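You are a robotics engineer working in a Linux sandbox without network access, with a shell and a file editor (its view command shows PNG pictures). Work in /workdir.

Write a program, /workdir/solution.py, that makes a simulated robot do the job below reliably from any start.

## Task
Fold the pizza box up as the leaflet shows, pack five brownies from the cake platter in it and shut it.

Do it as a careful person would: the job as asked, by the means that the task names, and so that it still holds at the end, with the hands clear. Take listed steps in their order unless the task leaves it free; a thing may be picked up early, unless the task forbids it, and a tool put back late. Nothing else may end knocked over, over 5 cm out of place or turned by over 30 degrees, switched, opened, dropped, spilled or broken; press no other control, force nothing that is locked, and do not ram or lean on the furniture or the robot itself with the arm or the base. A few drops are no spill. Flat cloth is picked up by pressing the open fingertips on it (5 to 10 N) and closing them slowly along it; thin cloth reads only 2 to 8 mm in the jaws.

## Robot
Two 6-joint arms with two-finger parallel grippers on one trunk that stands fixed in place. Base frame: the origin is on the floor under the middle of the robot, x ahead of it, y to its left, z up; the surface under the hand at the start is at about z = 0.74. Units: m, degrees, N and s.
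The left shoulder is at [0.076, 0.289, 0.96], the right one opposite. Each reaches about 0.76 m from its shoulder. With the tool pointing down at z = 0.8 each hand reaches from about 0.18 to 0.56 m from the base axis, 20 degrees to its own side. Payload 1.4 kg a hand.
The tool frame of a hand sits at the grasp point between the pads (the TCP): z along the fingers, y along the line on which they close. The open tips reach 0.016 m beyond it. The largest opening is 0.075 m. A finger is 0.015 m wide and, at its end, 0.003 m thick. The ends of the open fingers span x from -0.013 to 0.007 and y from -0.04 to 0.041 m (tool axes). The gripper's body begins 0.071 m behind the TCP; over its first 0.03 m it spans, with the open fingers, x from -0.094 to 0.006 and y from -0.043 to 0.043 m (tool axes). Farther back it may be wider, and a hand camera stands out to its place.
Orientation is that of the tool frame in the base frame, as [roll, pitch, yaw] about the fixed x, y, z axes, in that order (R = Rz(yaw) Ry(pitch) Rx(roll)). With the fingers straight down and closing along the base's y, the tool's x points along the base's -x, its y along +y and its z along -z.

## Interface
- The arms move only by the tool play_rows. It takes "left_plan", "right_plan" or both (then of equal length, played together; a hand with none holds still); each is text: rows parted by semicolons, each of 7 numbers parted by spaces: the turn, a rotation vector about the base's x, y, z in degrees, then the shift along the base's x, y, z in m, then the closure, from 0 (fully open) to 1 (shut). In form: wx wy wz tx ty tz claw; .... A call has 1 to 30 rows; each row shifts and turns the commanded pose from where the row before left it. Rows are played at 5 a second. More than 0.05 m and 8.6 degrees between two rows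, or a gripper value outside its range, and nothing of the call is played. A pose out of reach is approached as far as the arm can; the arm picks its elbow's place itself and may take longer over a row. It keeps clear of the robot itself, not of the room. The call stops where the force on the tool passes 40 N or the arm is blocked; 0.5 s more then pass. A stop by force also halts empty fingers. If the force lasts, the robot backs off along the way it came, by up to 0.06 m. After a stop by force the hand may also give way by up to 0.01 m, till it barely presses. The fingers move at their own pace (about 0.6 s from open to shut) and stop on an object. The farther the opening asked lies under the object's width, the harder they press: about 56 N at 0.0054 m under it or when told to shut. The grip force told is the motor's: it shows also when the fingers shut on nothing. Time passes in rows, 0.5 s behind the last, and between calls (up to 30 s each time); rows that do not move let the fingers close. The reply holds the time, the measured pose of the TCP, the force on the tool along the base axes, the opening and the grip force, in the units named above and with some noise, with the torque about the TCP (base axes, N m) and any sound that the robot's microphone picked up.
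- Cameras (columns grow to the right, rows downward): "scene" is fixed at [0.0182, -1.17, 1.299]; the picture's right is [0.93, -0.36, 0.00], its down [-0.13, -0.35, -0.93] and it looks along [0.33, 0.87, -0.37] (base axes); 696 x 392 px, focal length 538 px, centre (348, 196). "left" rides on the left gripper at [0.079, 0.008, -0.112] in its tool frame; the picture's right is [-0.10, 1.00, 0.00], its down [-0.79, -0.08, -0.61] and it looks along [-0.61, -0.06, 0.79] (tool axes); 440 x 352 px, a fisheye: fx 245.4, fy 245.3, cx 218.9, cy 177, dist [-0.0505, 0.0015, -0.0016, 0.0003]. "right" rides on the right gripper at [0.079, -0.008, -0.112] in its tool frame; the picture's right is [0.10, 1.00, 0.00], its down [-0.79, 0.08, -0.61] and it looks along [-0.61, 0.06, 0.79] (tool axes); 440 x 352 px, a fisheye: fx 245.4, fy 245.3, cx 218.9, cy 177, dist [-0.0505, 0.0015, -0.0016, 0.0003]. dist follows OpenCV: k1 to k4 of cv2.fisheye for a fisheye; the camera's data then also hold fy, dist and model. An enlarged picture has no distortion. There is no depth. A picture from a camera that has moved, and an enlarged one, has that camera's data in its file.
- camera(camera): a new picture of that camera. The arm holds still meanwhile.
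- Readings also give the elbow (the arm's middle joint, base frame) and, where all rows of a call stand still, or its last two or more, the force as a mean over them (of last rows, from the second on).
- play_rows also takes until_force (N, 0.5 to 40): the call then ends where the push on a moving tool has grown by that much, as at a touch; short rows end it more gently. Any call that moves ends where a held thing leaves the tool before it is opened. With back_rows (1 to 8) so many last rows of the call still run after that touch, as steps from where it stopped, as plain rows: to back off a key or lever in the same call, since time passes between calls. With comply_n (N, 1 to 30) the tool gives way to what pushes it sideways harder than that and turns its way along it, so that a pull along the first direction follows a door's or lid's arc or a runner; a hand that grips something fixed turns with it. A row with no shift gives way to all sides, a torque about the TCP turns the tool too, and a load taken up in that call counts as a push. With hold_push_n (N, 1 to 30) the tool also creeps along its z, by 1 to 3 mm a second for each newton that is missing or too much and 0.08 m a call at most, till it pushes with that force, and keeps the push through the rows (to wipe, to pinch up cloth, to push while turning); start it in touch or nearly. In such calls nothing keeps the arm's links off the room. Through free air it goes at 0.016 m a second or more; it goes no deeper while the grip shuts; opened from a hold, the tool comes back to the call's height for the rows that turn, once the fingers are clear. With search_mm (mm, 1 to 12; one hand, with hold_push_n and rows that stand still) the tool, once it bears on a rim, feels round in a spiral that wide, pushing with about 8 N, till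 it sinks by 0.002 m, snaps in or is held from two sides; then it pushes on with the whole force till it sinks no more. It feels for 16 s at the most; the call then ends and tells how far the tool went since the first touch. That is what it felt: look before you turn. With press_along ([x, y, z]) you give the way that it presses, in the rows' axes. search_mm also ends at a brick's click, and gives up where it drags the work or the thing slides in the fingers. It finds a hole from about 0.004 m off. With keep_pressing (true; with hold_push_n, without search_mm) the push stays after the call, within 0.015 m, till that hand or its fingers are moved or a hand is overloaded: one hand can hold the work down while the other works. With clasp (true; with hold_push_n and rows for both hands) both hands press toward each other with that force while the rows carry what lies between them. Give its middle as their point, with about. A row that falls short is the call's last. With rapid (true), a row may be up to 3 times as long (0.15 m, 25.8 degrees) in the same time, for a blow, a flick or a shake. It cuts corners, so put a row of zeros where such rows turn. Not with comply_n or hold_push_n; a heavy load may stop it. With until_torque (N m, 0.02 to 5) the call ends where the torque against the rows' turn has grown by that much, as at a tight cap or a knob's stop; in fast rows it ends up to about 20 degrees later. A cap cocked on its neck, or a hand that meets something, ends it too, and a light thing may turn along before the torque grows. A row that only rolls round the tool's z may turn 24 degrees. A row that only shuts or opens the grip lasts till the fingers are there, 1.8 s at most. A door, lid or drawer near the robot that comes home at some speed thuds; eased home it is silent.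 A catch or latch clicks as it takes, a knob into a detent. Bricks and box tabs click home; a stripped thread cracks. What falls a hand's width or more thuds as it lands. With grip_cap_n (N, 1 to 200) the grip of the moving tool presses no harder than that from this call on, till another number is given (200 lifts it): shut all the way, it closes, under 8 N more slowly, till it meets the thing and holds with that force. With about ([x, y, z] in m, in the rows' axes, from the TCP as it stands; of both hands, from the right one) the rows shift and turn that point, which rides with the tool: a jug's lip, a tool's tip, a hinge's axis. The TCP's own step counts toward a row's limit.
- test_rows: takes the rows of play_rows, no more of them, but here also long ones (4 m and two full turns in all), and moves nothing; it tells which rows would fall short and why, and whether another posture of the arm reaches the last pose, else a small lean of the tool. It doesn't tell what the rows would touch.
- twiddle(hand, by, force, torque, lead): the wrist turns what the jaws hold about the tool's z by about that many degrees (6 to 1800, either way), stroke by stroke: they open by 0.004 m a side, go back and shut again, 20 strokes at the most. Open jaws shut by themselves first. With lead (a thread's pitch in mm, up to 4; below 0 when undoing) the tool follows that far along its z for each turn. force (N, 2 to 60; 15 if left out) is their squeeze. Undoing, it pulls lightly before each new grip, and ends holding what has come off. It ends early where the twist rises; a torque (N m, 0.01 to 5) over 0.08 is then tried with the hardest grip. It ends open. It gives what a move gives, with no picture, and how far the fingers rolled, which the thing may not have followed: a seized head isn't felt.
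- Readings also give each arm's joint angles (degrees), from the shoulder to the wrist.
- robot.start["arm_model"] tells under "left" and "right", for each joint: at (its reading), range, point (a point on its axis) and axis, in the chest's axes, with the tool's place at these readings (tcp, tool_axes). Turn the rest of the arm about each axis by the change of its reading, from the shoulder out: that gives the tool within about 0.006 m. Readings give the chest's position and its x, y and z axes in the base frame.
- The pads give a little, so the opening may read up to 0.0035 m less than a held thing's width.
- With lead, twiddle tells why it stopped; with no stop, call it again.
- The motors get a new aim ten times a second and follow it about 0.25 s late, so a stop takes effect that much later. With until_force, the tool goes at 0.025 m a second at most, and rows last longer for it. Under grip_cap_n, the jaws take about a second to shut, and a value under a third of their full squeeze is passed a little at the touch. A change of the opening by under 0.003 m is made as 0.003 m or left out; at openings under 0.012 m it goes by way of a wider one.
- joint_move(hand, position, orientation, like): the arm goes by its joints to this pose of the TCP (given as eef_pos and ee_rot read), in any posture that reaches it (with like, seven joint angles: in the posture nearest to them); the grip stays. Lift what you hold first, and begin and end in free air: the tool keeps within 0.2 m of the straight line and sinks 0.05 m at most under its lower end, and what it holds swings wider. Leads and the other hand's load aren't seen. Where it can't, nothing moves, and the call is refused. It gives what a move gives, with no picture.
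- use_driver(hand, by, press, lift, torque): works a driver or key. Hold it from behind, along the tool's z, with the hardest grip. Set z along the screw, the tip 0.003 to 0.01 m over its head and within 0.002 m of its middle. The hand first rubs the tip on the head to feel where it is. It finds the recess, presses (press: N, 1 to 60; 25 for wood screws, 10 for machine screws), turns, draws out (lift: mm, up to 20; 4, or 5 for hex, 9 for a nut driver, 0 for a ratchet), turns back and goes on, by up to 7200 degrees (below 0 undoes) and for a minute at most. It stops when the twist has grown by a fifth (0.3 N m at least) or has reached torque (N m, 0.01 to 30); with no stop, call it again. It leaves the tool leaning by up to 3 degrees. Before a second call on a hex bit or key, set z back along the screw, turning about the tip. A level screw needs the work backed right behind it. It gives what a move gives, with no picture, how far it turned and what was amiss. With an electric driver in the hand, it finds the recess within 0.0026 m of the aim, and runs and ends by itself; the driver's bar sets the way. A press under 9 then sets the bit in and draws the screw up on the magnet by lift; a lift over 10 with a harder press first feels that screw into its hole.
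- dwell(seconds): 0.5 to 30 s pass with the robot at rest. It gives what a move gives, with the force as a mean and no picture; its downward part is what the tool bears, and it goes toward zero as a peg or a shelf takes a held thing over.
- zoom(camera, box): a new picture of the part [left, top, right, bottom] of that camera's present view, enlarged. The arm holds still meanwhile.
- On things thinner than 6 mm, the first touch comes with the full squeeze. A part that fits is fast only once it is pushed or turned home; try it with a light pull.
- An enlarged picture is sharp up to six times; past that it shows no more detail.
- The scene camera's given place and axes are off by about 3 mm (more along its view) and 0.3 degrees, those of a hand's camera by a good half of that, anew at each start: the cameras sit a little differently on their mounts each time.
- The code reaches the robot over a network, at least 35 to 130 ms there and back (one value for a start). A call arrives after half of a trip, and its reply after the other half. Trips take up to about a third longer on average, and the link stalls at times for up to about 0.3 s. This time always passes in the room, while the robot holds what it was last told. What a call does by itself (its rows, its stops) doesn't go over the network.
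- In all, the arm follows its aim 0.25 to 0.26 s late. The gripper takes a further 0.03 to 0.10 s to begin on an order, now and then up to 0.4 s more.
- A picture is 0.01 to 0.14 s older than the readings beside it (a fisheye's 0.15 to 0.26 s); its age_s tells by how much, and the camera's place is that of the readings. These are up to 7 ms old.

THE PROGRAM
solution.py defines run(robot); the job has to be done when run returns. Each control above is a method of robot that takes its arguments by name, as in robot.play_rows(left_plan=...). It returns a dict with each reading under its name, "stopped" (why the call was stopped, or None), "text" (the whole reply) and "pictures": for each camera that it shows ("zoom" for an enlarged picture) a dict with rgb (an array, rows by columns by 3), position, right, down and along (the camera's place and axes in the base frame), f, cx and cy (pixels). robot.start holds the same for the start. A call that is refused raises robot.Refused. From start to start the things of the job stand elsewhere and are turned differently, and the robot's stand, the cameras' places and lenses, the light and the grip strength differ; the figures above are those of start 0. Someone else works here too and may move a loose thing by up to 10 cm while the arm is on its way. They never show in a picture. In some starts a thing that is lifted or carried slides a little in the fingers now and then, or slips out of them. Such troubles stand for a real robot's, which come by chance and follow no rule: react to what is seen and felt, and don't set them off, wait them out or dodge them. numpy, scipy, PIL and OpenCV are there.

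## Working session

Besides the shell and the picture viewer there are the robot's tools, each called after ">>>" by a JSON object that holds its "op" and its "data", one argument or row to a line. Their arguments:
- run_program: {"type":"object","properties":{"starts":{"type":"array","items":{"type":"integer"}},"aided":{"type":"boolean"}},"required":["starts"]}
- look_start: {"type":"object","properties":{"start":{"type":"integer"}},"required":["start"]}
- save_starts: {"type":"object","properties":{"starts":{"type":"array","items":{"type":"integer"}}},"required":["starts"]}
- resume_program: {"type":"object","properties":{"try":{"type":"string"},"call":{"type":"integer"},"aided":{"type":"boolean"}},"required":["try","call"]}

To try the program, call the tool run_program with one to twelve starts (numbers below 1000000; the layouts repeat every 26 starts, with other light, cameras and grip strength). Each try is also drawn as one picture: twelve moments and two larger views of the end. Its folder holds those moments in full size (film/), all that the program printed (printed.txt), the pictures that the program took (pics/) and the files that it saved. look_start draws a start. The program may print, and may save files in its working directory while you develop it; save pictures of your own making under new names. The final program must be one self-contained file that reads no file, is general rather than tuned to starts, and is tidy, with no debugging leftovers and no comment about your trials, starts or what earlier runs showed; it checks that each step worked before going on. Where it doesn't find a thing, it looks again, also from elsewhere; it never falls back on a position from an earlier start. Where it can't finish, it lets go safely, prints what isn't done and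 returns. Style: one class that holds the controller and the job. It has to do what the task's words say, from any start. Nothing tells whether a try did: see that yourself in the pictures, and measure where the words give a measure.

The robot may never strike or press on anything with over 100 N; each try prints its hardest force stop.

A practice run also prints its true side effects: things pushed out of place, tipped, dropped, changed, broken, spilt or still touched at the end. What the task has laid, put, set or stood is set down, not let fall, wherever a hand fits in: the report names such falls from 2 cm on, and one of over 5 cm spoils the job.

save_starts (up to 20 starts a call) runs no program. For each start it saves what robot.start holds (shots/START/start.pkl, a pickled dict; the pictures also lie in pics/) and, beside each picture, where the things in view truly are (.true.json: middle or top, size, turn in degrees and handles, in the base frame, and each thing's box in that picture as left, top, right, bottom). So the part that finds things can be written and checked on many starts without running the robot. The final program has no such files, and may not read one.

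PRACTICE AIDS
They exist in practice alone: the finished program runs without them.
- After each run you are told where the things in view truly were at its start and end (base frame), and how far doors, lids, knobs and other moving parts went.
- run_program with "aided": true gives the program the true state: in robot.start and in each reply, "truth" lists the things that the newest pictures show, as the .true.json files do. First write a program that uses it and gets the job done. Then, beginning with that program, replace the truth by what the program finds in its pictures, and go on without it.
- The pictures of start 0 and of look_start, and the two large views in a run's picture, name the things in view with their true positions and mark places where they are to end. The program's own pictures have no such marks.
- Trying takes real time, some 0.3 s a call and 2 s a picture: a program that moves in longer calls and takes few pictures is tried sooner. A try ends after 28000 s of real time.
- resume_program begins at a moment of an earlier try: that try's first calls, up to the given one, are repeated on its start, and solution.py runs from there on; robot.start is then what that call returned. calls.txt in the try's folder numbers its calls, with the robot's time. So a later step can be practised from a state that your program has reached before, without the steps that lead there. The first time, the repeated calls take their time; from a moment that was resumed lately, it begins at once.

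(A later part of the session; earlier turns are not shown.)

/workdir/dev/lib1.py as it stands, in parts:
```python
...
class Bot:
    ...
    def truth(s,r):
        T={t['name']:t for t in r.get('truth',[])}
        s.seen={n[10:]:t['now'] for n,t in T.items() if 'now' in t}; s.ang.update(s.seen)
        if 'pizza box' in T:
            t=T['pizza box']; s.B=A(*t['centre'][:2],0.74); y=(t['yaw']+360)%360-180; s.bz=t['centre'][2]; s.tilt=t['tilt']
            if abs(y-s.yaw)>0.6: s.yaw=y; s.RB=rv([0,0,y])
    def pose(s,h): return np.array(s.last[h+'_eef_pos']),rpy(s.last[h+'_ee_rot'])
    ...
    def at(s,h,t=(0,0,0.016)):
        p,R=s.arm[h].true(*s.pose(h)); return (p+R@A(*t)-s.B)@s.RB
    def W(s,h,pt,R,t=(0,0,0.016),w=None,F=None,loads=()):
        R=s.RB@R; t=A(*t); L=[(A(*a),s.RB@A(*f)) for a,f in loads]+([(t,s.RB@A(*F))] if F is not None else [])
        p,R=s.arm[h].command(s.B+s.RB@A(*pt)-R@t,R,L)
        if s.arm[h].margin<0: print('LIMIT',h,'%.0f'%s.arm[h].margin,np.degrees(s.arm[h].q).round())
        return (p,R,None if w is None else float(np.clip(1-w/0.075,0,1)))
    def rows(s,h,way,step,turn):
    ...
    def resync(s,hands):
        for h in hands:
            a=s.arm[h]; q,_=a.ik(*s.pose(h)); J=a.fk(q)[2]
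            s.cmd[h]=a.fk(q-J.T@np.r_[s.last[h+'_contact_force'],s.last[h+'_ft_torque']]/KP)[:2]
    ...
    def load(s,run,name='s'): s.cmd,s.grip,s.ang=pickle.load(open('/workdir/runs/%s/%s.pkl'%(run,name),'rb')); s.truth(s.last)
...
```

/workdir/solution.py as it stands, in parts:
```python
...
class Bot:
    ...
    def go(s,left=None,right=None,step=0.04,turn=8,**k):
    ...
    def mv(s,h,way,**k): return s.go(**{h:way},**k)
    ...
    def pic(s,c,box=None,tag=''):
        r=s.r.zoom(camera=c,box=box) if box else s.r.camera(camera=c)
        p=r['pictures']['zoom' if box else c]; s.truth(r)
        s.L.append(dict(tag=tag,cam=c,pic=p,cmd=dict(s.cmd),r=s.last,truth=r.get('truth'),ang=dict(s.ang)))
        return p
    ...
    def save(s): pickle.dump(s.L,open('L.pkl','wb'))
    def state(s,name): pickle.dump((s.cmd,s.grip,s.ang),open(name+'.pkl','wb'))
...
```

```bash
cd /workdir
cat > dev/lib2.py <<'E'
import numpy as np, pickle, cv2
from scipy.spatial.transform import Rotation as Rot
np.set_printoptions(precision=1,suppress=True,linewidth=200)
def rv(v): return Rot.from_rotvec(np.radians(v)).as_matrix()
def rpy(a): return Rot.from_euler('xyz',a,degrees=True).as_matrix()
def log(R): return np.degrees(Rot.from_matrix(R).as_rotvec())
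def A(*v): return np.array(v,float)
def cs(a): return np.cos(np.radians(a)),np.sin(np.radians(a))
EX,EY,EZ=np.eye(3)
DOWN=np.diag([-1.,1,-1])
def ori(yaw=0,pitch=0,roll=0): return rv([0,0,yaw])@rv([0,-pitch,0])@rv([roll,0,0])@DOWN
def Rx(t): c,s=np.cos(t),np.sin(t); return np.array([[1,0,0],[0,c,-s],[0,s,c]])
def Ry(t): c,s=np.cos(t),np.sin(t); return np.array([[c,0,s],[0,1,0],[-s,0,c]])
def Rz(t): c,s=np.cos(t),np.sin(t); return np.array([[c,-s,0],[s,c,0],[0,0,1]])
KP=A(80,80,80,10,10,10)
class Arm:
    L1,L2,L3,BEND=0.264,0.25224,0.074,np.radians(13.76)
    TOOL=A(0.044,0,0.1663)
    LIM=np.radians([[-148,148],[-88,118],[2,175],[-88,88],[-88,88],[-118,118]])
    def __init__(s,start,h):
        s.base=A(0.06,0.3 if h=='left' else -0.3,0)+start['chest position']; s.dq=np.zeros(6); s.shift=np.zeros(3); s.h=h
    def fk(s,q):
        Z=Rz(q[0]); t=Z[:,1]; up=lambda a:Z@A(np.sin(a),0,np.cos(a))
        p2=s.base+0.02*Z[:,0]; p3=p2+s.L1*up(q[1]); p4=p3+s.L2*up(q[1]+q[2]-s.BEND); R4=Z@Ry(q[1]+q[2]+q[3]); p5=p4+s.L3*R4[:,2]
        R=R4@Rx(q[4])@Rz(q[5]); p=p5+R@s.TOOL
        P=np.array([s.base,p2,p3,p4,p5,p5]); Ax=np.array([EZ,t,t,t,R4[:,0],R[:,2]])
        return p,R,np.r_[np.cross(Ax,p-P).T,Ax.T],P
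    def ik(s,p,R):
        w=p-R@s.TOOL-s.base; q1=np.arctan2(w[1],w[0]); M=Rz(-q1)@R
        a=np.arctan2(M[0,2],M[2,2])%(2*np.pi); q5=-np.arcsin(np.clip(M[1,2],-1,1)); q6=np.arctan2(M[1,0],M[1,1])
        r=np.hypot(w[0],w[1])-0.02-s.L3*np.sin(a); z=w[2]-s.L3*np.cos(a); D=np.hypot(r,z)
        c=(D*D-s.L1**2-s.L2**2)/(2*s.L1*s.L2); e=np.arccos(np.clip(c,-1,1))
        q2=np.arctan2(r,z)-np.arctan2(s.L2*np.sin(e),s.L1+s.L2*np.cos(e)); q3=e+s.BEND
        return A(q1,q2,q3,a-q2-q3,q5,q6),s.L1+s.L2-D
    def slack(s,q,gap): return min(np.degrees(min((q-s.LIM[:,0]).min(),(s.LIM[:,1]-q).min())),gap*1000-8)
    def true(s,p,R):
        q,_=s.ik(p,R); p,R,_,_=s.fk(q+s.dq); return p+s.shift,R
    def command(s,p,R,loads=()):
        q,gap=s.ik(p-s.shift,R); J=s.fk(q)[2]; q=q-s.dq; m=s.slack(q,gap)
        for t,F in loads: q=q+J.T@np.r_[F,np.cross(R@t,F)]/KP
        s.margin=min(m,s.slack(q,gap),np.degrees(q[2]-s.BEND)-8); s.q=q
        return s.fk(q)[:2]
def tip(side,w): return A(-0.002,side*(w/2+0.001),0.016)
class Bot:
    def __init__(s,robot):
        s.r=robot; s.last=robot.start; s.L=[]; s.ang={}; s.quiet=False
        s.arm={h:Arm(robot.start,h) for h in('left','right')}
        for h,(dq,sh) in pickle.load(open('/workdir/dev/cal20.pkl','rb')).items(): s.arm[h].dq=dq*(A(-1,1,1,1,-1,-1) if h=='left' else 1); s.arm[h].shift=sh
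        s.cmd={h:s.pose(h) for h in s.arm}
        s.grip={h:min(1,max(0,round(1-s.last[h+'_grip_width']/0.075,2))) for h in s.arm}
        s.B=A(0.376,0.053,0.74); s.RB=rv([0,0,1.3]); s.yaw=1.3; s.tilt=0; s.truth(s.last)
E
sed -n '/^    def truth/,/^    def wait/p' dev/lib1.py | sed 's/if s.arm\[h\].margin<0: print/s.worst=min(getattr(s,"worst",99),s.arm[h].margin)\n        if s.arm[h].margin<0 and not s.quiet: print/; s/q,_=a.ik(\*s.pose(h))/q,_=a.ik(*s.pose(h))/' >> dev/lib2.py
cat >> dev/lib2.py <<'E'
    def margin(s,f):
        s.quiet=True; s.worst=99; f(); s.quiet=False; return s.worst
class Fake:
    def __init__(s): s.start=pickle.load(open('/workdir/runs/018_start20/start.pkl','rb'))
E
cat > /tmp/t.py <<'E'
import sys; sys.path.insert(0,'dev')
from lib2 import *
import lib1
b=Bot(Fake()); b1=lib1.Bot(Fake())
np.set_printoptions(precision=2)
for h in b.arm:
    print(np.degrees(b.arm[h].ik(*b.pose(h))[0]),b.last[h+'_joint angles'])
    for R in (ori(0),ori(-60,20,10),ori(70,-10,-30)):
        p=b.W(h,[0,0,0.02],R,F=(3,2,-20)); p1=b1.W(h,[0,0,0.02],R,F=(3,2,-20)); print((p[0]-p1[0])*1e3,log(p[1]@p1[1].T),b.arm[h].margin)
    print(np.degrees(b.arm[h].dq),b.arm[h].shift*1e3)
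E
python /tmp/t.py
```

```text
[-28.49  11.48  85.09  83.22  -0.45 -28.49] [28.4, 11.5, 0.0, 85.0, 83.2, 90.4, 28.4]
[ 0.01 -0.04  0.01] [-0.01  0.01  0.  ] 38.94116936958241
[-0.04  0.02 -0.01] [0.   0.01 0.  ] 58.00905671460281
[-0.03  0.    0.02] [-0.    0.01 -0.  ] 10.704513949635428
[ 1.11  0.21  0.46 -1.04  0.39  2.42] [-4.5  -2.02 -1.16]
[-30.99   4.95  93.09  81.52   0.55 -30.49] [-30.9, 5.0, 0.0, 93.1, 81.5, 90.6, -30.4]
[ 0.05  0.06 -0.03] [0. 0. 0.] 8.90696266330577
[ 0.03  0.05 -0.01] [ 0.01 -0.   -0.  ] 11.349995160827177
[ 0.01  0.04 -0.03] [-0.  0. -0.] 0.9403207209513003
[-0.05 -0.28  1.4  -6.22  0.03 -0.17] [-16.91   0.13   5.71]
```

```bash
cd /workdir; cat > dev/flap.py <<'E'
FLAPS={'left side':((0.0964,0),EX,0.0516),'right side':((-0.0964,0),-EX,0.0516),'left lid wing':((0.092,-0.265),EX,0.0435),'right lid wing':((-0.092,-0.265),-EX,0.0435),
 'lid flap':((0,-0.3457),-EY,0.043),'inner wall':((0,0.1525),EY,0.055)}
class Flap:
    def __init__(s,b,name,h,flip,pitch,along):
        o,s.n,s.r=FLAPS[name]; s.b,s.h,s.name=b,h,name; s.a=np.cross(s.n,EZ); s.o=A(*o,0)+along*np.abs(s.a)
        yaw=(90 if s.n[0] else 0)+180*flip; s.R0=ori(yaw,pitch); s.s=-np.sign(s.R0[:,1]@s.n); s.x=0.005 if pitch>3 else -0.008 if pitch<-3 else -0.002
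        s.place(0.018)
    def place(s,d): s.d=d; s.pt=s.o-d*s.n+0.003*EZ
    def tip(s,k,w): return A(s.x,k*s.s*(w/2+0.001),0.016)
    def P(s,rho,w,F=15,Fo=0,z=0.0,grip=None):
        return s.b.W(s.h,s.pt+z*EZ,rv(s.a*rho)@s.R0,s.tip(1,w),w if grip is None else max(grip,0),F=(0,0,-F),loads=[(s.tip(-1,w),(0,0,-Fo))])
    def now(s):
        b=s.b; p=b.at(s.h,s.tip(1,b.w(s.h)))-s.o; R=b.RB.T@b.arm[s.h].true(*b.pose(s.h))[1]
        return -p@s.n,p[2],np.degrees(np.arcsin(-s.s*R[2,1]))
    def ang(s): return s.b.ang.get(s.name,0)+(s.b.ang.get('wall top',0) if s.name=='inner wall' else 0)
    def st(s,tag):
        b=s.b; d,z,rho=s.now(); F=A(*b.last[s.h+'_contact_force'])@b.RB
        print('%s t%.0f A%.0f%s d%.0f z%.0f rho%.0f w%.1f g%.0f F%.0f,%.0f B%s%.1f'%(tag,b.last['time_s'],s.ang(),'' if s.name in b.seen else '?',d*1e3,z*1e3,rho,b.w(s.h)*1e3,b.last[s.h+'_gripper_force'],F@s.n,F[2],(b.B[:2]*1e3).round(),b.yaw))
    def width(s,rho,h0):
        th=np.radians(np.arange(0,150.)); x=s.d+s.r*np.cos(th); z=s.r*np.sin(th); L=np.hypot(x,z); ok=L>abs(h0)
        p=np.degrees(np.arctan2(z,x)-np.arcsin(np.clip(h0/L,-1,1))); k=np.argmax((p>=rho)|(np.degrees(th)-p>50))
        return np.sqrt(max(L[k]**2-h0**2,0))
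    def probe(s):
        s.place(0.025)
        for rho,w,F in ((-2,0.075,20),(20,0.06,20),(45,0.055,20),(45,0.02,20),(0,0.075,0)): s.P(rho,w,F)
        s.P(0,0.075,0,z=0.07)
def options(b,name,alongs):
    out=[]
    for h in b.arm:
        for flip in (0,1):
            for pitch in (-20,-10,0,10,20,30):
                for al in alongs: out.append((round(b.margin(Flap(b,name,h,flip,pitch,al).probe)),h,flip,pitch,al))
    return out
E
cat dev/lib2.py dev/flap.py > /tmp/t.py; cat >> /tmp/t.py <<'E'
b=Bot(Fake())
for name,al in (('left side',(-0.06,0,0.06)),('right side',(-0.06,0,0.06)),('left lid wing',(0,)),('right lid wing',(0,)),('lid flap',(-0.03,0.03)),('inner wall',(-0.025,0.025))):
    o=options(b,name,al); print(name)
    for p in (-10,0,10,20): print('  ',p,sorted([x[:3]+x[4:] for x in o if x[3]==p],reverse=True)[:4])
E
python /tmp/t.py
```

```text
left side
   -10 [(11, 'left', 1, 0.06), (7, 'left', 0, 0.06), (0, 'right', 1, -0.06), (0, 'left', 0, 0)]
   0 [(20, 'left', 1, 0.06), (4, 'left', 0, 0.06), (0, 'left', 1, 0), (-3, 'right', 1, -0.06)]
   10 [(28, 'left', 1, 0.06), (19, 'left', 1, 0), (-2, 'left', 0, 0.06), (-11, 'left', 0, 0)]
   20 [(34, 'left', 1, 0.06), (32, 'left', 1, 0), (12, 'left', 1, -0.06), (5, 'right', 0, -0.06)]
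right side
   -10 [(-5, 'left', 1, 0.06), (-8, 'left', 0, 0.06), (-17, 'right', 1, -0.06), (-18, 'left', 0, 0)]
   0 [(1, 'left', 1, 0.06), (-8, 'left', 1, 0), (-12, 'left', 0, 0.06), (-19, 'right', 1, -0.06)]
   10 [(7, 'left', 1, 0.06), (2, 'left', 1, 0), (-10, 'left', 1, -0.06), (-17, 'left', 0, 0.06)]
   20 [(13, 'left', 1, 0.06), (12, 'left', 1, 0), (8, 'left', 1, -0.06), (-3, 'right', 0, -0.06)]
left lid wing
   -10 [(26, 'right', 1, 0), (17, 'right', 0, 0), (-87, 'left', 0, 0), (-209, 'left', 1, 0)]
   0 [(22, 'right', 1, 0), (21, 'right', 0, 0), (-116, 'left', 0, 0), (-180, 'left', 1, 0)]
   10 [(24, 'right', 0, 0), (18, 'right', 1, 0), (-145, 'left', 0, 0), (-151, 'left', 1, 0)]
   20 [(26, 'right', 0, 0), (12, 'right', 1, 0), (-116, 'left', 1, 0), (-181, 'left', 0, 0)]
right lid wing
   -10 [(2, 'right', 1, 0), (-5, 'right', 0, 0), (-79, 'left', 0, 0), (-204, 'left', 1, 0)]
   0 [(0, 'right', 1, 0), (-3, 'right', 0, 0), (-112, 'left', 0, 0), (-177, 'left', 1, 0)]
   10 [(-1, 'right', 0, 0), (-3, 'right', 1, 0), (-142, 'left', 0, 0), (-148, 'left', 1, 0)]
   20 [(1, 'right', 0, 0), (-7, 'right', 1, 0), (-110, 'left', 1, 0), (-175, 'left', 0, 0)]
lid flap
   -10 [(16, 'right', 0, -0.03), (4, 'right', 0, 0.03), (-59, 'right', 1, -0.03), (-60, 'right', 1, 0.03)]
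   0 [(30, 'right', 0, -0.03), (21, 'right', 0, 0.03), (-59, 'right', 1, -0.03), (-60, 'right', 1, 0.03)]
   10 [(43, 'right', 0, -0.03), (39, 'right', 0, 0.03), (-59, 'right', 1, -0.03), (-60, 'right', 1, 0.03)]
   20 [(40, 'right', 0, 0.03), (38, 'right', 0, -0.03), (-60, 'right', 1, 0.03), (-60, 'right', 1, -0.03)]
inner wall
   -10 [(6, 'left', 0, -0.025), (-6, 'left', 0, 0.025), (-40, 'left', 1, -0.025), (-43, 'right', 1, -0.025)]
   0 [(16, 'left', 0, -0.025), (9, 'left', 0, 0.025), (-42, 'left', 1, -0.025), (-45, 'left', 1, 0.025)]
   10 [(27, 'left', 0, -0.025), (23, 'left', 0, 0.025), (-44, 'left', 1, -0.025), (-46, 'left', 1, 0.025)]
   20 [(39, 'left', 0, 0.025), (35, 'left', 0, -0.025), (-46, 'left', 1, -0.025), (-48, 'left', 1, 0.025)]
```

```bash
cd /workdir; cat >> dev/flap.py <<'E'
def stroke(f,top,cap=12,F=22,finish=False,dmax=0.03,verbose=True):
    b,h=f.b,f.h; c,s_=cs(f.ang()); th0=f.ang(); out=f.r*c+0.0015*s_; f.place(min(dmax,0.070-out)); r0=-2.3; w0=0.075 if f.d+out>0.066 else f.d+out+0.008
    Fo=8 if th0<4 else 0
    b.mv(h,[f.P(r0,w0,0,z=f.r*s_+0.025),f.P(r0,w0,0,z=0.015)],grip_cap_n=200); b.mv(h,[f.P(r0,w0,0),f.P(r0,w0,F-Fo,Fo)],step=0.02)
    if verbose: f.st(' down')
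    w=f.d+out-0.002
    b.mv(h,[f.P(r0,w0 if Fo else w,F-Fo+0.1*i,Fo,grip=w-0.009) for i in range(5)],grip_cap_n=cap+(5 if Fo else 0)); f.st(' pinch')
    h0=f.r*s_
    for lo,hi in zip([0]+top[:-1],top):
        b.mv(h,[f.P(r,f.width(r,h0),F,grip=f.width(r,h0)-0.012) for r in np.linspace(lo,hi,int((hi-lo)/6)+2)[int(lo>0):]],grip_cap_n=cap); f.st(' roll')
    rho=top[-1]
    if finish:
        w=b.w(h); w1=f.d*cs(rho)[0]
        b.mv(h,[f.P(rho,x,F,grip=x-0.008) for x in np.linspace(w,w1,6)]); f.st(' close')
    return rho
def release(f,rho):
    b,h=f.b,f.h; w=b.w(h)
    b.mv(h,[f.P(rho,(w+0.075)/2,12),f.P(rho,0.075,8),f.P(rho,0.075,0,z=0.005),f.P(rho*0.6,0.075,0,z=0.04),f.P(0,0.075,0,z=0.08)],grip_cap_n=200); f.st('rest')
E
cat > /tmp/e.py <<'E'
def run(robot):
    b=Bot(robot)
    b.go(right=[b.W('right',[-0.03,-0.3,0.2],ori(0))])
    for f in (Flap(b,'right side','left',1,15,0.04),Flap(b,'left side','left',1,10,0.05)):
        for k in range(5):
            a=f.ang()
            if a>72: break
            if a<4: rho=stroke(f,[10,22])
            elif a<20: rho=stroke(f,[25,48],cap=10)
            else: rho=stroke(f,[25,45],cap=10,finish=True); b.pic('scene',[200,100,500,300])
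            release(f,rho)
        print(b.ang,len(b.L))
    b.state('s'); b.save()
E
cat dev/lib2.py dev/flap.py /tmp/e.py > solution.py
```

```text
(no output)
```

>>> {"op": "run_program", "data": {
  "starts": [20],
  "aided": true
}}

```text
start 20: the program ran to its end; ended at 102 s after 65 calls; force stops 0; side effects: none; picture: runs/026_start20/film.png
truly, at the start (base frame, m): pizza box middle [0.376, 0.053, 0.741], turned -179.0 degrees; brownie middle [0.615, -0.15, 0.757], turned -87.0 degrees; pizza box inside top [0.376, 0.051, 0.743], turned -179.0 degrees; brownie middle [0.616, 0.16, 0.757], turned -87.0 degrees; brownie middle [0.616, -0.072, 0.757], turned -88.0 degrees; brownie middle [0.614, 0.083, 0.757], turned -92.0 degrees; brownie middle [0.615, 0.005, 0.757], turned -91.0 degrees; pizza box right front ear middle [0.251, 0.178, 0.741], turned to -0.0 degrees (shut 90.0, open 0.0); pizza box front wall middle [0.373, 0.18, 0.741], turned to -0.0 degrees (shut 90.0, open 0.0); pizza box wall top middle [0.373, 0.209, 0.741], turned to -0.0 degrees (shut 90.0, open 0.0); pizza box right side middle [0.254, 0.05, 0.741], turned to 0.0 degrees (shut 90.0, open 0.0); pizza box inner wall middle [0.372, 0.237, 0.741], turned to 0.0 degrees (shut 90.0, open 0.0); pizza box lid flap middle [0.382, -0.314, 0.741], turned to 0.0 degrees (shut 90.0, open 0.0); pizza box left front ear middle [0.495, 0.182, 0.741], turned to -0.0 degrees (shut 90.0, open 0.0); pizza box left side middle [0.498, 0.055, 0.741], turned to 0.0 degrees (shut 90.0, open 0.0); pizza box right back ear middle [0.256, -0.076, 0.741], turned to 0.0 degrees (shut 90.0, open 0.0)
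truly, at the end (base frame, m): pizza box middle [0.319, 0.047, 0.742], turned -173.0 degrees; brownie middle [0.615, -0.15, 0.757], turned -87.0 degrees; pizza box inside top [0.319, 0.045, 0.743], turned -173.0 degrees; brownie middle [0.616, 0.16, 0.757], turned -87.0 degrees; brownie middle [0.616, -0.072, 0.757], turned -88.0 degrees; brownie middle [0.614, 0.083, 0.757], turned -92.0 degrees; brownie middle [0.615, 0.005, 0.757], turned -91.0 degrees; pizza box left side middle [0.426, 0.06, 0.764], turned to 62.6 degrees (shut 90.0, open 0.0); pizza box left front ear middle [0.411, 0.186, 0.764], turned to 0.0 degrees (shut 90.0, open 0.0); pizza box front wall middle [0.304, 0.174, 0.742], turned to 0.0 degrees (shut 90.0, open 0.0); pizza box left back ear middle [0.441, -0.066, 0.764], turned to 0.0 degrees (shut 90.0, open 0.0); pizza box wall top middle [0.3, 0.202, 0.742], turned to 0.0 degrees (shut 90.0, open 0.0); pizza box inner wall middle [0.297, 0.23, 0.742], turned to 0.0 degrees (shut 90.0, open 0.0); pizza box lid middle [0.348, -0.2, 0.741], turned to 0.0 degrees (shut 90.0, open 0.0); pizza box lid flap middle [0.361, -0.317, 0.742], turned to 0.0 degrees (shut 90.0, open 0.0); pizza box back wall middle [0.333, -0.079, 0.741], turned to -0.0 degrees (shut 90.0, open 0.0)
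truly, parts that move: pizza box right front ear turns from 90 (shut) to 0 (open) degrees: -0 at the start, -0 to -0 on the way, -0 at the end; pizza box front wall turns from 90 (shut) to 0 (open) degrees: -0 at the start, -0 to 0.2 on the way, 0 at the end; pizza box wall top turns from 90 (shut) to 0 (open) degrees: -0 at the start, -0 to -0 on the way, 0 at the end; pizza box right side turns from 90 (shut) to 0 (open) degrees: 0 at the start, 0 to 1.3 on the way, 0.1 at the end; pizza box inner wall turns from 90 (shut) to 0 (open) degrees: 0 at the start, 0 to 0 on the way, 0 at the end; pizza box lid flap turns from 90 (shut) to 0 (open) degrees: 0 at the start, 0 to 0 on the way, 0 at the end; pizza box left front ear turns from 90 (shut) to 0 (open) degrees: -0 at the start, -0 to -0 on the way, 0 at the end; pizza box left side turns from 90 (shut) to 0 (open) degrees: 0 at the start, 0 to 118.4 on the way, 62.6 at the end
.0, 'inner wall': -0.0, 'lid flap': 0.0, 'left front ear': -0.0, 'left side': 0.0, 'right back ear': 0.0, 'lid': -0.0, 'right lid wing': 0.0, 'left lid wing': 0.0, 'back wall': 0.0} 31
 down t47 A0 d20 z-2 rho-3 w74.7 g0 F-2,20 B[370.  53.]2.0
 pinch t49 A0 d10 z-4 rho-2 w60.0 g4 F0,21 B[372.  54.]2.0
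 roll t50 A13 d11 z-3 rho9 w58.9 g9 F2,20 B[372.  54.]2.0
 roll t52 A2 d15 z-4 rho20 w54.9 g0 F1,19 B[372.  54.]1.0
rest t54 A2 d17 z85 rho0 w74.7 g0 F-3,0 B[371.  54.]2.0
 down t57 A2 d21 z-3 rho-3 w74.3 g0 F-3,18 B[371.  54.]2.0
 pinch t59 A2 d10 z-4 rho-2 w59.7 g4 F-0,20 B[372.  55.]2.0
 roll t61 A16 d11 z-3 rho9 w58.9 g12 F2,19 B[372.  55.]2.0
 roll t62 A30 d15 z-4 rho20 w56.8 g6 F2,18 B[372.  55.]2.0
rest t65 A9 d17 z84 rho0 w74.5 g0 F-1,-1 B[371.  55.]2.0
 down t67 A9 d17 z-3 rho-2 w73.9 g0 F-4,19 B[371.  55.]2.0
 pinch t69 A9 d14 z-4 rho-2 w63.5 g9 F1,20 B[373.  55.]2.0
 roll t71 A42 d18 z-3 rho23 w56.8 g6 F3,16 B[373.  55.]2.0
STOP stopped in row 4 (left hand): the arm was blocked (hand on something outside); the commanded pose is now the measured one
 roll t72 A23 d-0 z6 rho48 w44.8 g0 F1,1 B[367.  54.]2.0
rest t76 A23 d8 z87 rho1 w74.7 g0 F-3,-0 B[359.  54.]4.0
 down t78 A23 d20 z-3 rho-2 w74.1 g0 F-4,18 B[359.  54.]4.0
 pinch t80 A23 d18 z-4 rho-2 w63.8 g8 F2,18 B[361.  54.]3.0
 roll t81 A58 d20 z-3 rho23 w53.4 g5 F3,17 B[361.  54.]3.0
STOP stopped in row 4 (left hand): the arm was blocked; the commanded pose is now the measured one
 roll t83 A71 d2 z5 rho44 w42.0 g3 F0,2 B[352.  53.]4.0
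STOP stopped in row 9 (left hand): the arm was blocked (hand on something outside); the commanded pose is now the measured one
 close t86 A74 d1 z12 rho49 w36.5 g4 F0,4 B[345.  53.]3.0
rest t89 A39 d4 z91 rho1 w75.0 g0 F-3,1 B[332.  50.]5.0
 down t92 A39 d25 z-3 rho-2 w74.7 g0 F-5,16 B[332.  50.]5.0
 pinch t93 A40 d24 z-3 rho-2 w60.4 g2 F1,19 B[335.  50.]5.0
 roll t95 A78 d28 z-1 rho22 w48.8 g0 F4,15 B[335.  50.]5.0
 roll t96 A92 d30 z-2 rho41 w48.5 g0 F5,12 B[334.  50.]5.0
STOP stopped in row 6 (left hand): the arm was blocked; the commanded pose is now the measured one
 close t99 A118 d10 z11 rho45 w12.2 g2 F1,2 B[328.  48.]6.0
rest t102 A63 d18 z88 rho0 w74.9 g0 F-2,0 B[319.  47.]7.0
{'right front ear': -0.0, 'front wall': 0.0, 'wall top': 0.0, 'right side': 0.1, 'inner wall': 0.0, 'lid flap': 0.0, 'left front ear': 0.0, 'left side': 62.6, 'right back ear': 0.0, 'lid': 0.0, 'right lid wing': 0.0, 'left lid wing': 0.0, 'back wall': -0.0, 'left back ear': 0.0} 65
```

```bash
cd /workdir; head -32 runs/026_start20/printed.txt | cut -c1-150; python - <<'E'
import pickle
L=pickle.load(open('runs/026_start20/L.pkl','rb'))
for e in L:
    if e['r']['stopped']: print(e['r']['text'][:900]); break
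E
```

```text
STOP t of reach, approached as far as the arm can: row 4 (row 4: the arm would meet the robot's body; short by 0.006 m and 1.0 degrees)
 down t6 A0 d12 z-1 rho-1 w74.9 g0 F1,17 B[376.  53.]1.3
STOP t of reach, approached as far as the arm can: row 1 (row 1: the arm would meet the robot's body; short by 0.006 m and 1.0 degrees)
 pinch t7 A0 d11 z-1 rho-2 w63.8 g5 F1,14 B[375.  53.]1.3
STOP t of reach, approached as far as the arm can: row 1 (row 1: the arm would meet the robot's body; short by 0.003 m and 1.0 degrees)
 roll t8 A0 d11 z-1 rho-1 w62.5 g8 F-0,18 B[375.  53.]1.3
 roll t10 A0 d12 z-2 rho21 w56.8 g0 F0,18 B[375.  53.]1.3
rest t12 A0 d17 z80 rho1 w75.0 g0 F-0,-0 B[375.  53.]1.3
STOP t of reach, approached as far as the arm can: row 4 (row 4: the arm would meet the robot's body; short by 0.009 m and 2.0 degrees)
 down t14 A0 d10 z-0 rho-0 w74.9 g0 F2,15 B[375.  53.]1.3
STOP t of reach, approached as far as the arm can: row 1 (row 1: the arm would meet the robot's body; short by 0.019 m and 3.0 degrees)
 pinch t16 A0 d9 z-1 rho-2 w61.0 g3 F0,14 B[374.  53.]1.3
STOP t of reach, approached as far as the arm can: row 1 (row 1: the arm would meet the robot's body; short by 0.007 m and 3.0 degrees)
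 roll t16 A1 d7 z-1 rho-0 w59.7 g8 F1,18 B[374.  53.]1.3
 roll t18 A0 d9 z-2 rho22 w55.9 g0 F-1,20 B[374.  53.]1.3
rest t20 A0 d10 z79 rho3 w74.9 g0 F-2,-0 B[374.  53.]1.3
STOP ut of reach, approached as far as the arm can: row 4 (row 4: the arm would meet the robot's body; short by 0.02 m and 4.0 degrees)
 down t22 A0 d6 z-0 rho1 w74.9 g0 F1,14 B[374.  53.]1.3
STOP t of reach, approached as far as the arm can: row 1 (row 1: the arm would meet the robot's body; short by 0.011 m and 2.0 degrees)
 pinch t23 A0 d5 z-0 rho-0 w63.3 g0 F-0,11 B[373.  53.]1.3
STOP t of reach, approached as far as the arm can: row 1 (row 1: the arm would meet the robot's body; short by 0.004 m and 1.0 degrees)
 roll t25 A0 d4 z-1 rho1 w57.2 g0 F0,18 B[373.  53.]1.3
 roll t26 A0 d6 z-2 rho23 w56.4 g0 F-1,18 B[373.  53.]1.3
rest t28 A0 d10 z78 rho3 w74.9 g0 F-1,0 B[373.  53.]1.3
STOP ut of reach, approached as far as the arm can: row 4 (row 4: the arm would meet the robot's body; short by 0.02 m and 4.0 degrees)
 down t30 A0 d7 z-1 rho1 w74.7 g0 F1,14 B[373.  53.]1.3
STOP t of reach, approached as far as the arm can: row 1 (row 1: the arm would meet the robot's body; short by 0.011 m and 1.0 degrees)
 pinch t32 A0 d5 z-0 rho-0 w59.5 g0 F-0,9 B[372.  53.]2.0
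STOP t of reach, approached as far as the arm can: row 1 (row 1: the arm would meet the robot's body; short by 0.011 m and 3.0 degrees)
 roll t32 A0 d5 z-1 rho0 w59.3 g0 F1,22 B[372.  53.]2.0
 roll t34 A0 d6 z-2 rho23 w55.7 g0 F-0,17 B[372.  53.]2.0
rest t36 A0 d16 z80 rho2 w75.0 g0 F-0,-0 B[372.  53.]2.0
time_s: 72.5
left_eef_pos: [0.4657, 0.0984, 0.7757]
left_ee_rot: [131.6, 10.4, 85.0]
left_contact_force: [1.2, 0.6, 1.0]
left_ft_torque: [0.01, 0.02, 0.01]
left_grip_width: 0.0448
left_gripper_force: 0.0
left_joint angles: [37.4, 38.3, 0.0, 128.4, -33.4, 107.4, -60.5]
left_elbow: [0.2062, 0.189, 1.1669]
right_eef_pos: [0.3493, -0.2517, 0.9613]
right_ee_rot: [-179.2, -5.1, -178.6]
right_contact_force: [0.2, 0.6, 0.4]
right_ft_torque: [0.0, 0.02, 0.02]
right_grip_width: 0.075
right_gripper_force: 0.0
right_joint angles: [8.5, 19.2, 0.0, 87.5, 78.5, 90.1, 7.1]
right_elbow: [0.1661, -0.2839, 1.2089]
left joints allow a turn about the tool's z of: [50.0, -180.0]
chest position: [0.0002, 0.0, 0.96]
chest axes: [[1.0, 0.0001, 0.0], [-0.0001, 1.0, 0.0], [0.0, 0.0, 1.0]]
stops so far: 1
stopped in row 4 (left hand): the arm was blocked (hand on something outside); the commanded pose is now the me
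```

View /workdir/runs/026_start20/film.png

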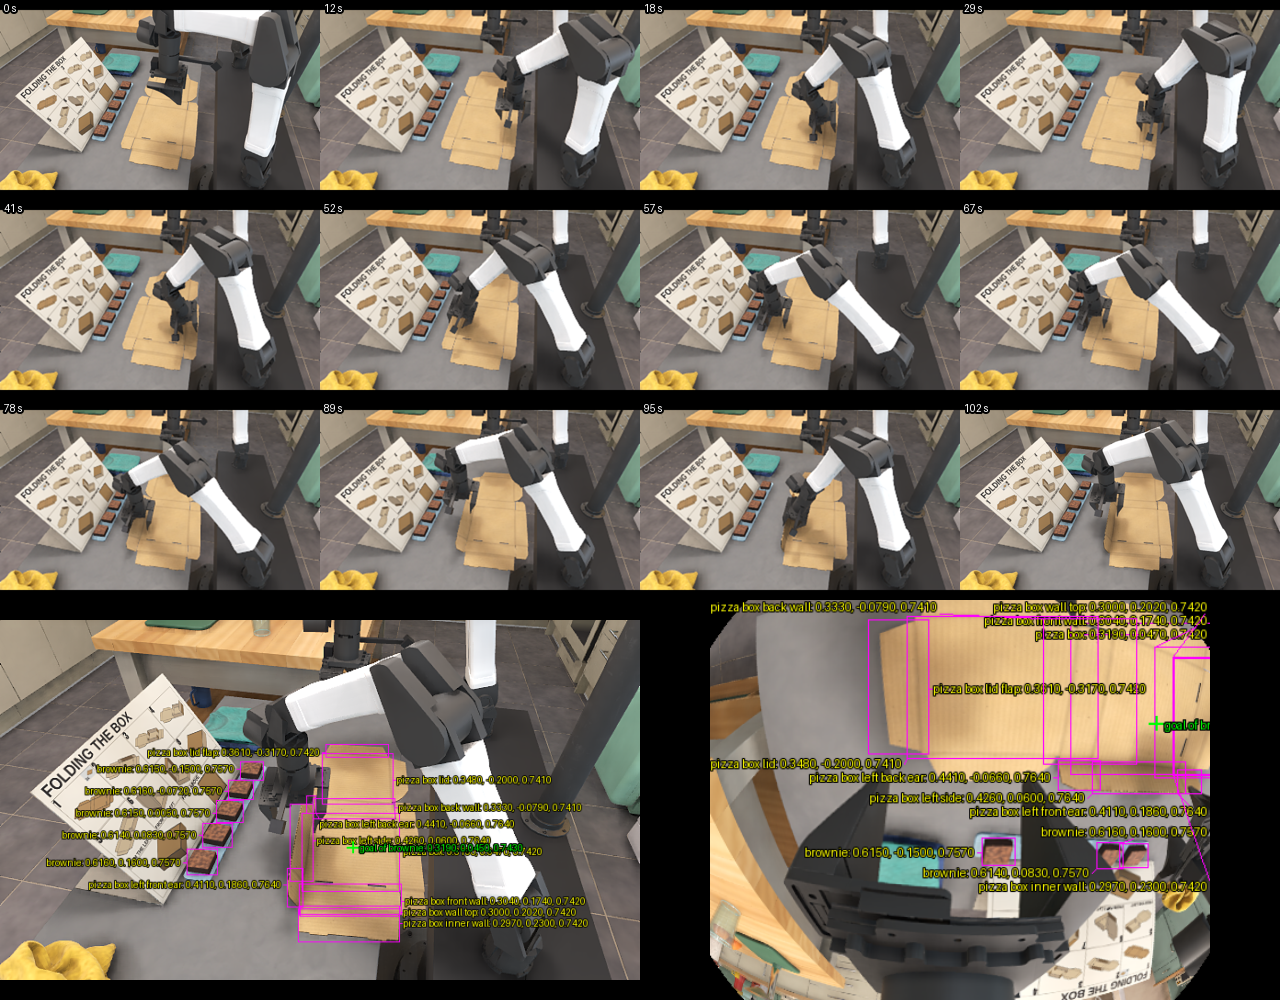

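```bash
cd /workdir; cat dev/lib2.py > /tmp/t.py; cat >> /tmp/t.py <<'E'
import glob
b=Bot(Fake()); rows=[]
for d in ['020','021','022','023','024','025','026']:
    try: L=pickle.load(open(glob.glob('runs/%s_*/L.pkl'%d)[0],'rb'))
    except Exception as e: continue
    for i,e in enumerate(L):
        if 'pic' in e: continue
        r=e['r']
        if r['stopped']: print(d,i,r['stopped'][:100]); continue
        if 'out of reach' in r['text']: continue
        for h in b.arm:
            p,R=e['cmd'][h]; p1,R1=np.array(r[h+'_eef_pos']),rpy(r[h+'_ee_rot'])
            dq=np.degrees(b.arm[h].ik(p,R)[0]-b.arm[h].ik(p1,R1)[0])
            rows.append((np.linalg.norm(p-p1)*1e3,np.linalg.norm(log(R@R1.T)),np.abs(dq).max(),d,i,h,dq,(p-p1)*1e3))
for k in (0,1,2):
    for x in sorted(rows,key=lambda x:-x[k])[:5]: print('%.0f %.1f %.1f'%x[:3],*x[3:])
    print()
E
python /tmp/t.py; grep -n "" runs/026_start20/calls.txt | sed -n '49,52p' | cut -c1-700
```

```text
020 9 stopped in row 4 (left hand): the arm was blocked (hand on something outside); the commanded pose is
026 47 stopped in row 4 (left hand): the arm was blocked (hand on something outside); the commanded pose is
026 53 stopped in row 4 (left hand): the arm was blocked; the commanded pose is now the measured one
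026 54 stopped in row 9 (left hand): the arm was blocked (hand on something outside); the commanded pose is
026 62 stopped in row 6 (left hand): the arm was blocked; the commanded pose is now the measured one
141 25.7 15.1 020 5 left [ 0.1  7.   3.4 15.1  6.  -3.8] [-96.8  51.6 -88.5]
119 21.7 8.9 023 14 right [ 0.4  8.2  4.4  8.9  2.9 -0.2] [-80.8 -69.7 -53.1]
118 18.8 7.1 020 15 left [-0.3  6.5  5.   7.1  2.8 -1.9] [-84.8  39.  -72.4]
117 21.1 8.3 023 11 right [ 0.4  8.3  4.4  8.3  3.2 -0.1] [-78.3 -69.  -53.3]
117 21.1 8.2 023 12 right [ 0.4  8.2  4.5  8.2  3.3 -0.1] [-78.2 -69.1 -53.3]

141 25.7 15.1 020 5 left [ 0.1  7.   3.4 15.1  6.  -3.8] [-96.8  51.6 -88.5]
119 21.7 8.9 023 14 right [ 0.4  8.2  4.4  8.9  2.9 -0.2] [-80.8 -69.7 -53.1]
117 21.1 8.3 023 11 right [ 0.4  8.3  4.4  8.3  3.2 -0.1] [-78.3 -69.  -53.3]
117 21.1 8.3 023 13 right [ 0.4  8.3  4.4  8.3  3.2 -0.2] [-78.2 -69.1 -53.3]
117 21.1 8.2 023 12 right [ 0.4  8.2  4.5  8.2  3.3 -0.1] [-78.2 -69.1 -53.3]

141 25.7 15.1 020 5 left [ 0.1  7.   3.4 15.1  6.  -3.8] [-96.8  51.6 -88.5]
113 20.8 11.3 026 61 left [-1.1  5.7  3.8 11.3  4.6 -2.5] [-78.7  47.6 -65.9]
79 11.1 10.4 022 14 right [ 0.2  7.6  1.8 -5.3 10.4 -1.6] [ -6.5 -36.3 -69.7]
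79 11.2 10.4 022 13 right [ 0.2  7.6  1.6 -5.2 10.4 -1.6] [ -6.5 -36.3 -69.7]
79 11.2 10.4 022 12 right [ 0.2  7.6  1.7 -5.2 10.4 -1.6] [ -6.7 -36.4 -69.7]

49:49 75.5 s play_rows
50:50 76.5 s play_rows
51:51 78.1 s play_rows
52:52 79.6 s play_rows
```

```bash
cd /workdir; cat dev/lib2.py dev/flap.py > /tmp/t.py; cat >> /tmp/t.py <<'E'
import glob
b=Bot(Fake()); h='left'
L=[e for e in pickle.load(open('runs/026_start20/L.pkl','rb')) if 'pic' not in e]
f=Flap(b,'left side','left',1,10,0.05)
pose=lambda r:(np.array(r[h+'_eef_pos']),rpy(r[h+'_ee_rot']))
def show(tag,c0,c1,m0,m1,F):
    dc=c1[0]-c0[0]; dm=m1[0]-m0[0]
    print(tag,'dcmd',(dc*1e3).round(),'%.0f'%np.linalg.norm(log(c1[1]@c0[1].T)),'dmeas',(dm*1e3).round(),'%.0f'%np.linalg.norm(log(m1[1]@m0[1].T)),'err %.0f %.0f'%(np.linalg.norm(c1[0]-m1[0])*1e3,np.linalg.norm(log(c1[1]@m1[1].T))),'prog %.2f'%(dc@dm/(dc@dc+1e-9)),F)
for i in range(32,len(L)):
    e=L[i]; c=e['cmd'][h]
    if e['r']['stopped']:
        b.truth(L[i-1]['r']); f.place(0.021); c=f.P(*{47:(48,0.05),53:(45,0.05),54:(45,0.015),61:(45,0.02),62:(45,0.02)}[i],22)
    if np.linalg.norm(c[0]-pose(e['r'])[0])>0.04: show('%d%s'%(i,' STOP' if e['r']['stopped'] else ''),L[i-1]['cmd'][h],c,pose(L[i-1]['r']),pose(e['r']),e['r'][h+'_contact_force'])
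L=[e for e in pickle.load(open('runs/020_start20/L.pkl','rb')) if 'pic' not in e]
for i in range(1,22):
    e=L[i]; show('%d%s'%(i,' STOP' if e['r']['stopped'] else ''),L[i-1]['cmd'][h],e['cmd'][h],pose(L[i-1]['r']),pose(e['r']),e['r'][h+'_contact_force'])
E
python /tmp/t.py
```

```text
32 dcmd [-34.  15. -80.] 8 dmeas [ -1.   0. -23.] 1 err 70 7 prog 0.24 [-2.0, 0.0, 20.0]
33 dcmd [-0.  0. -1.] 0 dmeas [ 4.  0. -1.] 1 err 72 8 prog -0.11 [0.3, -0.2, 21.1]
34 dcmd [-18.   7.  11.] 9 dmeas [-5. -1.  6.] 11 err 78 11 prog 0.29 [2.4, -0.1, 19.8]
35 dcmd [-32.  11.  -1.] 6 dmeas [-9.  1.  3.] 11 err 100 16 prog 0.26 [1.0, -0.6, 19.2]
38 dcmd [-35.  15. -80.] 8 dmeas [ -7.   3. -28.] 2 err 69 7 prog 0.33 [-3.2, 1.3, 18.3]
39 dcmd [-0.  0. -1.] 0 dmeas [ 4.  0. -1.] 1 err 72 8 prog -0.37 [-0.1, -0.9, 20.5]
40 dcmd [-19.   7.  11.] 9 dmeas [-5. -1.  6.] 12 err 78 11 prog 0.30 [2.2, -0.6, 18.8]
41 dcmd [-32.  11.  -1.] 6 dmeas [-9.  1.  3.] 11 err 100 16 prog 0.25 [2.1, -0.2, 18.0]
44 dcmd [-16.  11. -78.] 4 dmeas [ -2.   1. -28.] 1 err 61 4 prog 0.34 [-4.5, 0.5, 18.9]
45 dcmd [-6.  1. -0.] 1 dmeas [ 0.  0. -0.] 1 err 63 5 prog -0.01 [0.6, -1.2, 20.2]
46 dcmd [-72.  23.   6.] 13 dmeas [-16.  -0.  10.] 25 err 106 18 prog 0.21 [3.2, -1.8, 16.1]
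47 STOP dcmd [-39.  17. -23.] 16 dmeas [-4. -2.  9.] 25 err 157 29 prog -0.04 [1.2, 0.6, 1.0]
50 dcmd [-15.  12. -73.] 4 dmeas [ -3.   1. -28.] 1 err 55 3 prog 0.37 [-4.3, -0.5, 17.7]
51 dcmd [-6.  0. -0.] 1 dmeas [-1.  0.  0.] 0 err 58 4 prog 0.15 [1.6, -1.2, 17.9]
52 dcmd [-72.  20.   5.] 13 dmeas [-16.  -1.   9.] 25 err 101 17 prog 0.21 [2.7, 0.1, 16.6]
53 STOP dcmd [-31.  14. -19.] 14 dmeas [-6. -2.  7.] 21 err 141 26 prog 0.00 [0.2, -0.3, 1.8]
54 STOP dcmd [-117.   42.  -83.] 24 dmeas [-9. -3.  5.] 5 err 159 31 prog 0.02 [0.1, -0.3, 3.6]
57 dcmd [-13.  12. -65.] 3 dmeas [ -7.   5. -35.] 1 err 50 4 prog 0.53 [-5.3, 0.4, 15.5]
58 dcmd [-6.  0. -0.] 1 dmeas [-3. -1.  0.] 0 err 52 5 prog 0.50 [0.8, 0.0, 19.1]
59 dcmd [-68.  21.   5.] 14 dmeas [-17.  -1.   9.] 24 err 94 16 prog 0.24 [4.2, -1.0, 14.8]
60 dcmd [-21.  11. -13.] 15 dmeas [-12.   1.   2.] 18 err 113 21 prog 0.32 [5.0, -0.4, 12.1]
61 STOP dcmd [-12.   2. -15.] 1 dmeas [-1. -4.  0.] 5 err 132 26 prog 0.01 [1.0, 0.8, 2.3]
1 dcmd [ 189.  -41. -228.] 88 dmeas [ 195.  -43. -219.] 88 err 11 1 prog 0.99 [-0.8, 0.3, 0.8]
2 dcmd [-41.  20. -95.] 9 dmeas [ -8.   3. -35.] 2 err 82 9 prog 0.33 [-3.2, -0.7, 22.8]
3 dcmd [-1.  0. -1.] 0 dmeas [ 2.  0. -0.] 0 err 84 9 prog -0.16 [0.2, -1.1, 23.5]
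4 dcmd [-20.   9.   7.] 9 dmeas [-6. -0.  4.] 10 err 92 12 prog 0.28 [1.6, -0.3, 24.4]
5 dcmd [-69.  27. -18.] 24 dmeas [-28.   2.   3.] 37 err 141 26 prog 0.34 [-2.9, -0.7, 24.6]
6 dcmd [102. -36.  24.] 27 dmeas [37. -2. -5.] 43 err 69 7 prog 0.30 [-1.4, -0.7, 19.7]
7 dcmd [ 4.  0. -2.] 0 dmeas [-2.  0. -1.] 2 err 68 6 prog -0.30 [-1.2, -0.8, 20.9]
8 STOP dcmd [ 17. -17.  75.] 34 dmeas [-9. -1. 14.] 29 err 2 0 prog 0.15 [-0.6, -0.2, 0.3]
9 dcmd [ -4.  13. -69.] 35 dmeas [ 19.   1. -14.] 30 err 60 5 prog 0.19 [-0.1, 0.1, 18.1]
10 dcmd [-14.   1.  -1.] 1 dmeas [-9. -1. -0.] 1 err 62 6 prog 0.66 [0.1, -0.1, 19.1]
11 dcmd [-75.  24.  -9.] 16 dmeas [-16.   1.   7.] 30 err 116 20 prog 0.19 [0.0, -0.2, 23.7]
12 dcmd [ 82. -23.   4.] 15 dmeas [28. -0. -6.] 26 err 70 7 prog 0.32 [0.2, -0.5, 20.0]
13 dcmd [-8.  1. -1.] 1 dmeas [-10.   0.  -2.] 2 err 69 6 prog 1.17 [-0.9, -0.4, 21.3]
14 dcmd [-72.  23.  -5.] 15 dmeas [-17.  -0.   7.] 27 err 118 19 prog 0.20 [-2.5, 0.2, 26.7]
15 dcmd [ 24. -19.  20.] 11 dmeas [ 8. -2. -1.] 12 err 89 16 prog 0.15 [1.7, 0.2, 14.7]
16 dcmd [38. -7. 12.] 4 dmeas [ 5.  2. -0.] 3 err 55 8 prog 0.12 [0.7, 0.4, 12.1]
17 dcmd [-55.  12. -17.] 3 dmeas [-10.  -2.   2.] 12 err 104 18 prog 0.14 [3.5, 2.0, 16.6]
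18 dcmd [40. -8. 16.] 5 dmeas [5. 1. 1.] 2 err 66 11 prog 0.10 [0.8, 0.1, 10.6]
19 dcmd [-52.  14. -25.] 4 dmeas [-24.  -1. -10.] 8 err 101 18 prog 0.42 [1.0, -0.2, 17.0]
20 dcmd [41. -9. 21.] 5 dmeas [20.  1. 12.] 1 err 77 14 prog 0.48 [-0.2, 0.5, 12.8]
21 dcmd [ 58. -22. 142.] 9 dmeas [-7.  3. 78.] 24 err 18 3 prog 0.44 [-0.7, -0.5, -0.6]
```

```bash
cd /workdir; cat > /tmp/e.py <<'E'
import re
def run(robot):
    b=Bot(robot); h='left'
    b.go(right=[b.W('right',[-0.03,-0.35,0.2],ori(0))]); out=[]
    fmt=lambda rows:';'.join(' '.join('%.5f'%v for v in r) for r in rows)
    for g in (0,1):
        b.mv(h,[(A(0.36,0.1,0.85),ori(-45),g)])
        for y,z,yaw,roll,pitch in [(0.1,z,yaw,0,0) for z in (0.69,0.76,0.82,0.9) for yaw in (-90,-45,0)]+[(0.1,0.72,-90,r,0) for r in (-25,-10,10,25)]+[(0.1,0.72,-90,0,p) for p in (-15,15,30)]+[(0.1,0.72,yaw,0,0) for yaw in (-120,-105,-75,-60,-20,20,45)]+[(y,0.72,-90,0,0) for y in (-0.1,0,0.2,0.3,0.45)]:
            R=ori(yaw,pitch,roll); p0,R0=b.cmd[h]
            rows=[np.r_[log(R@R0.T),A(0.3,y,z)-p0,g],np.r_[0,0,0,-0.2,0,0,g]]
            t=robot.test_rows(left_plan=fmt(rows))['text']; out.append((g,y,z,yaw,roll,pitch,t))
    pickle.dump(out,open('ko.pkl','wb'))
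    R=ori(-45); H=lambda z,F,x=0,Fx=0:b.W(h,[x,0.05,z],R,w=0,F=(Fx,0,-F))
    b.mv(h,[H(0.05,0)])
    def T(tag,way,**k):
        c=b.cmd[h][0]; m=b.pose(h)[0]; b.quiet=True; r=b.mv(h,way,**k); dc=way[-1][0]-c
        print(tag,'dc %.0f prog %.2f F %.0f'%(np.linalg.norm(dc)*1e3,dc@(b.pose(h)[0]-m)/(dc@dc),r['left_contact_force'][2]))
    for step in (0.045,0.02,0.008):
        b.mv(h,[H(0.02,0),H(0.003,3)]); T('ramp %g'%step,[H(0.003,24)],step=step)
    b.mv(h,[H(0.02,0),H(0.003,3)])
    for F in (8,13,18,23,28): T('inc %g'%F,[H(0.003,F)],step=0.01)
    for Fx in (-3,3,-6,6): T('lat %g'%Fx,[H(0.003,24,Fx=Fx)],step=0.01)
    b.mv(h,[H(0.05,0)]); print(out[0][-1])
E
cat dev/lib2.py dev/flap.py /tmp/e.py > solution.py
```

```text
(no output)
```

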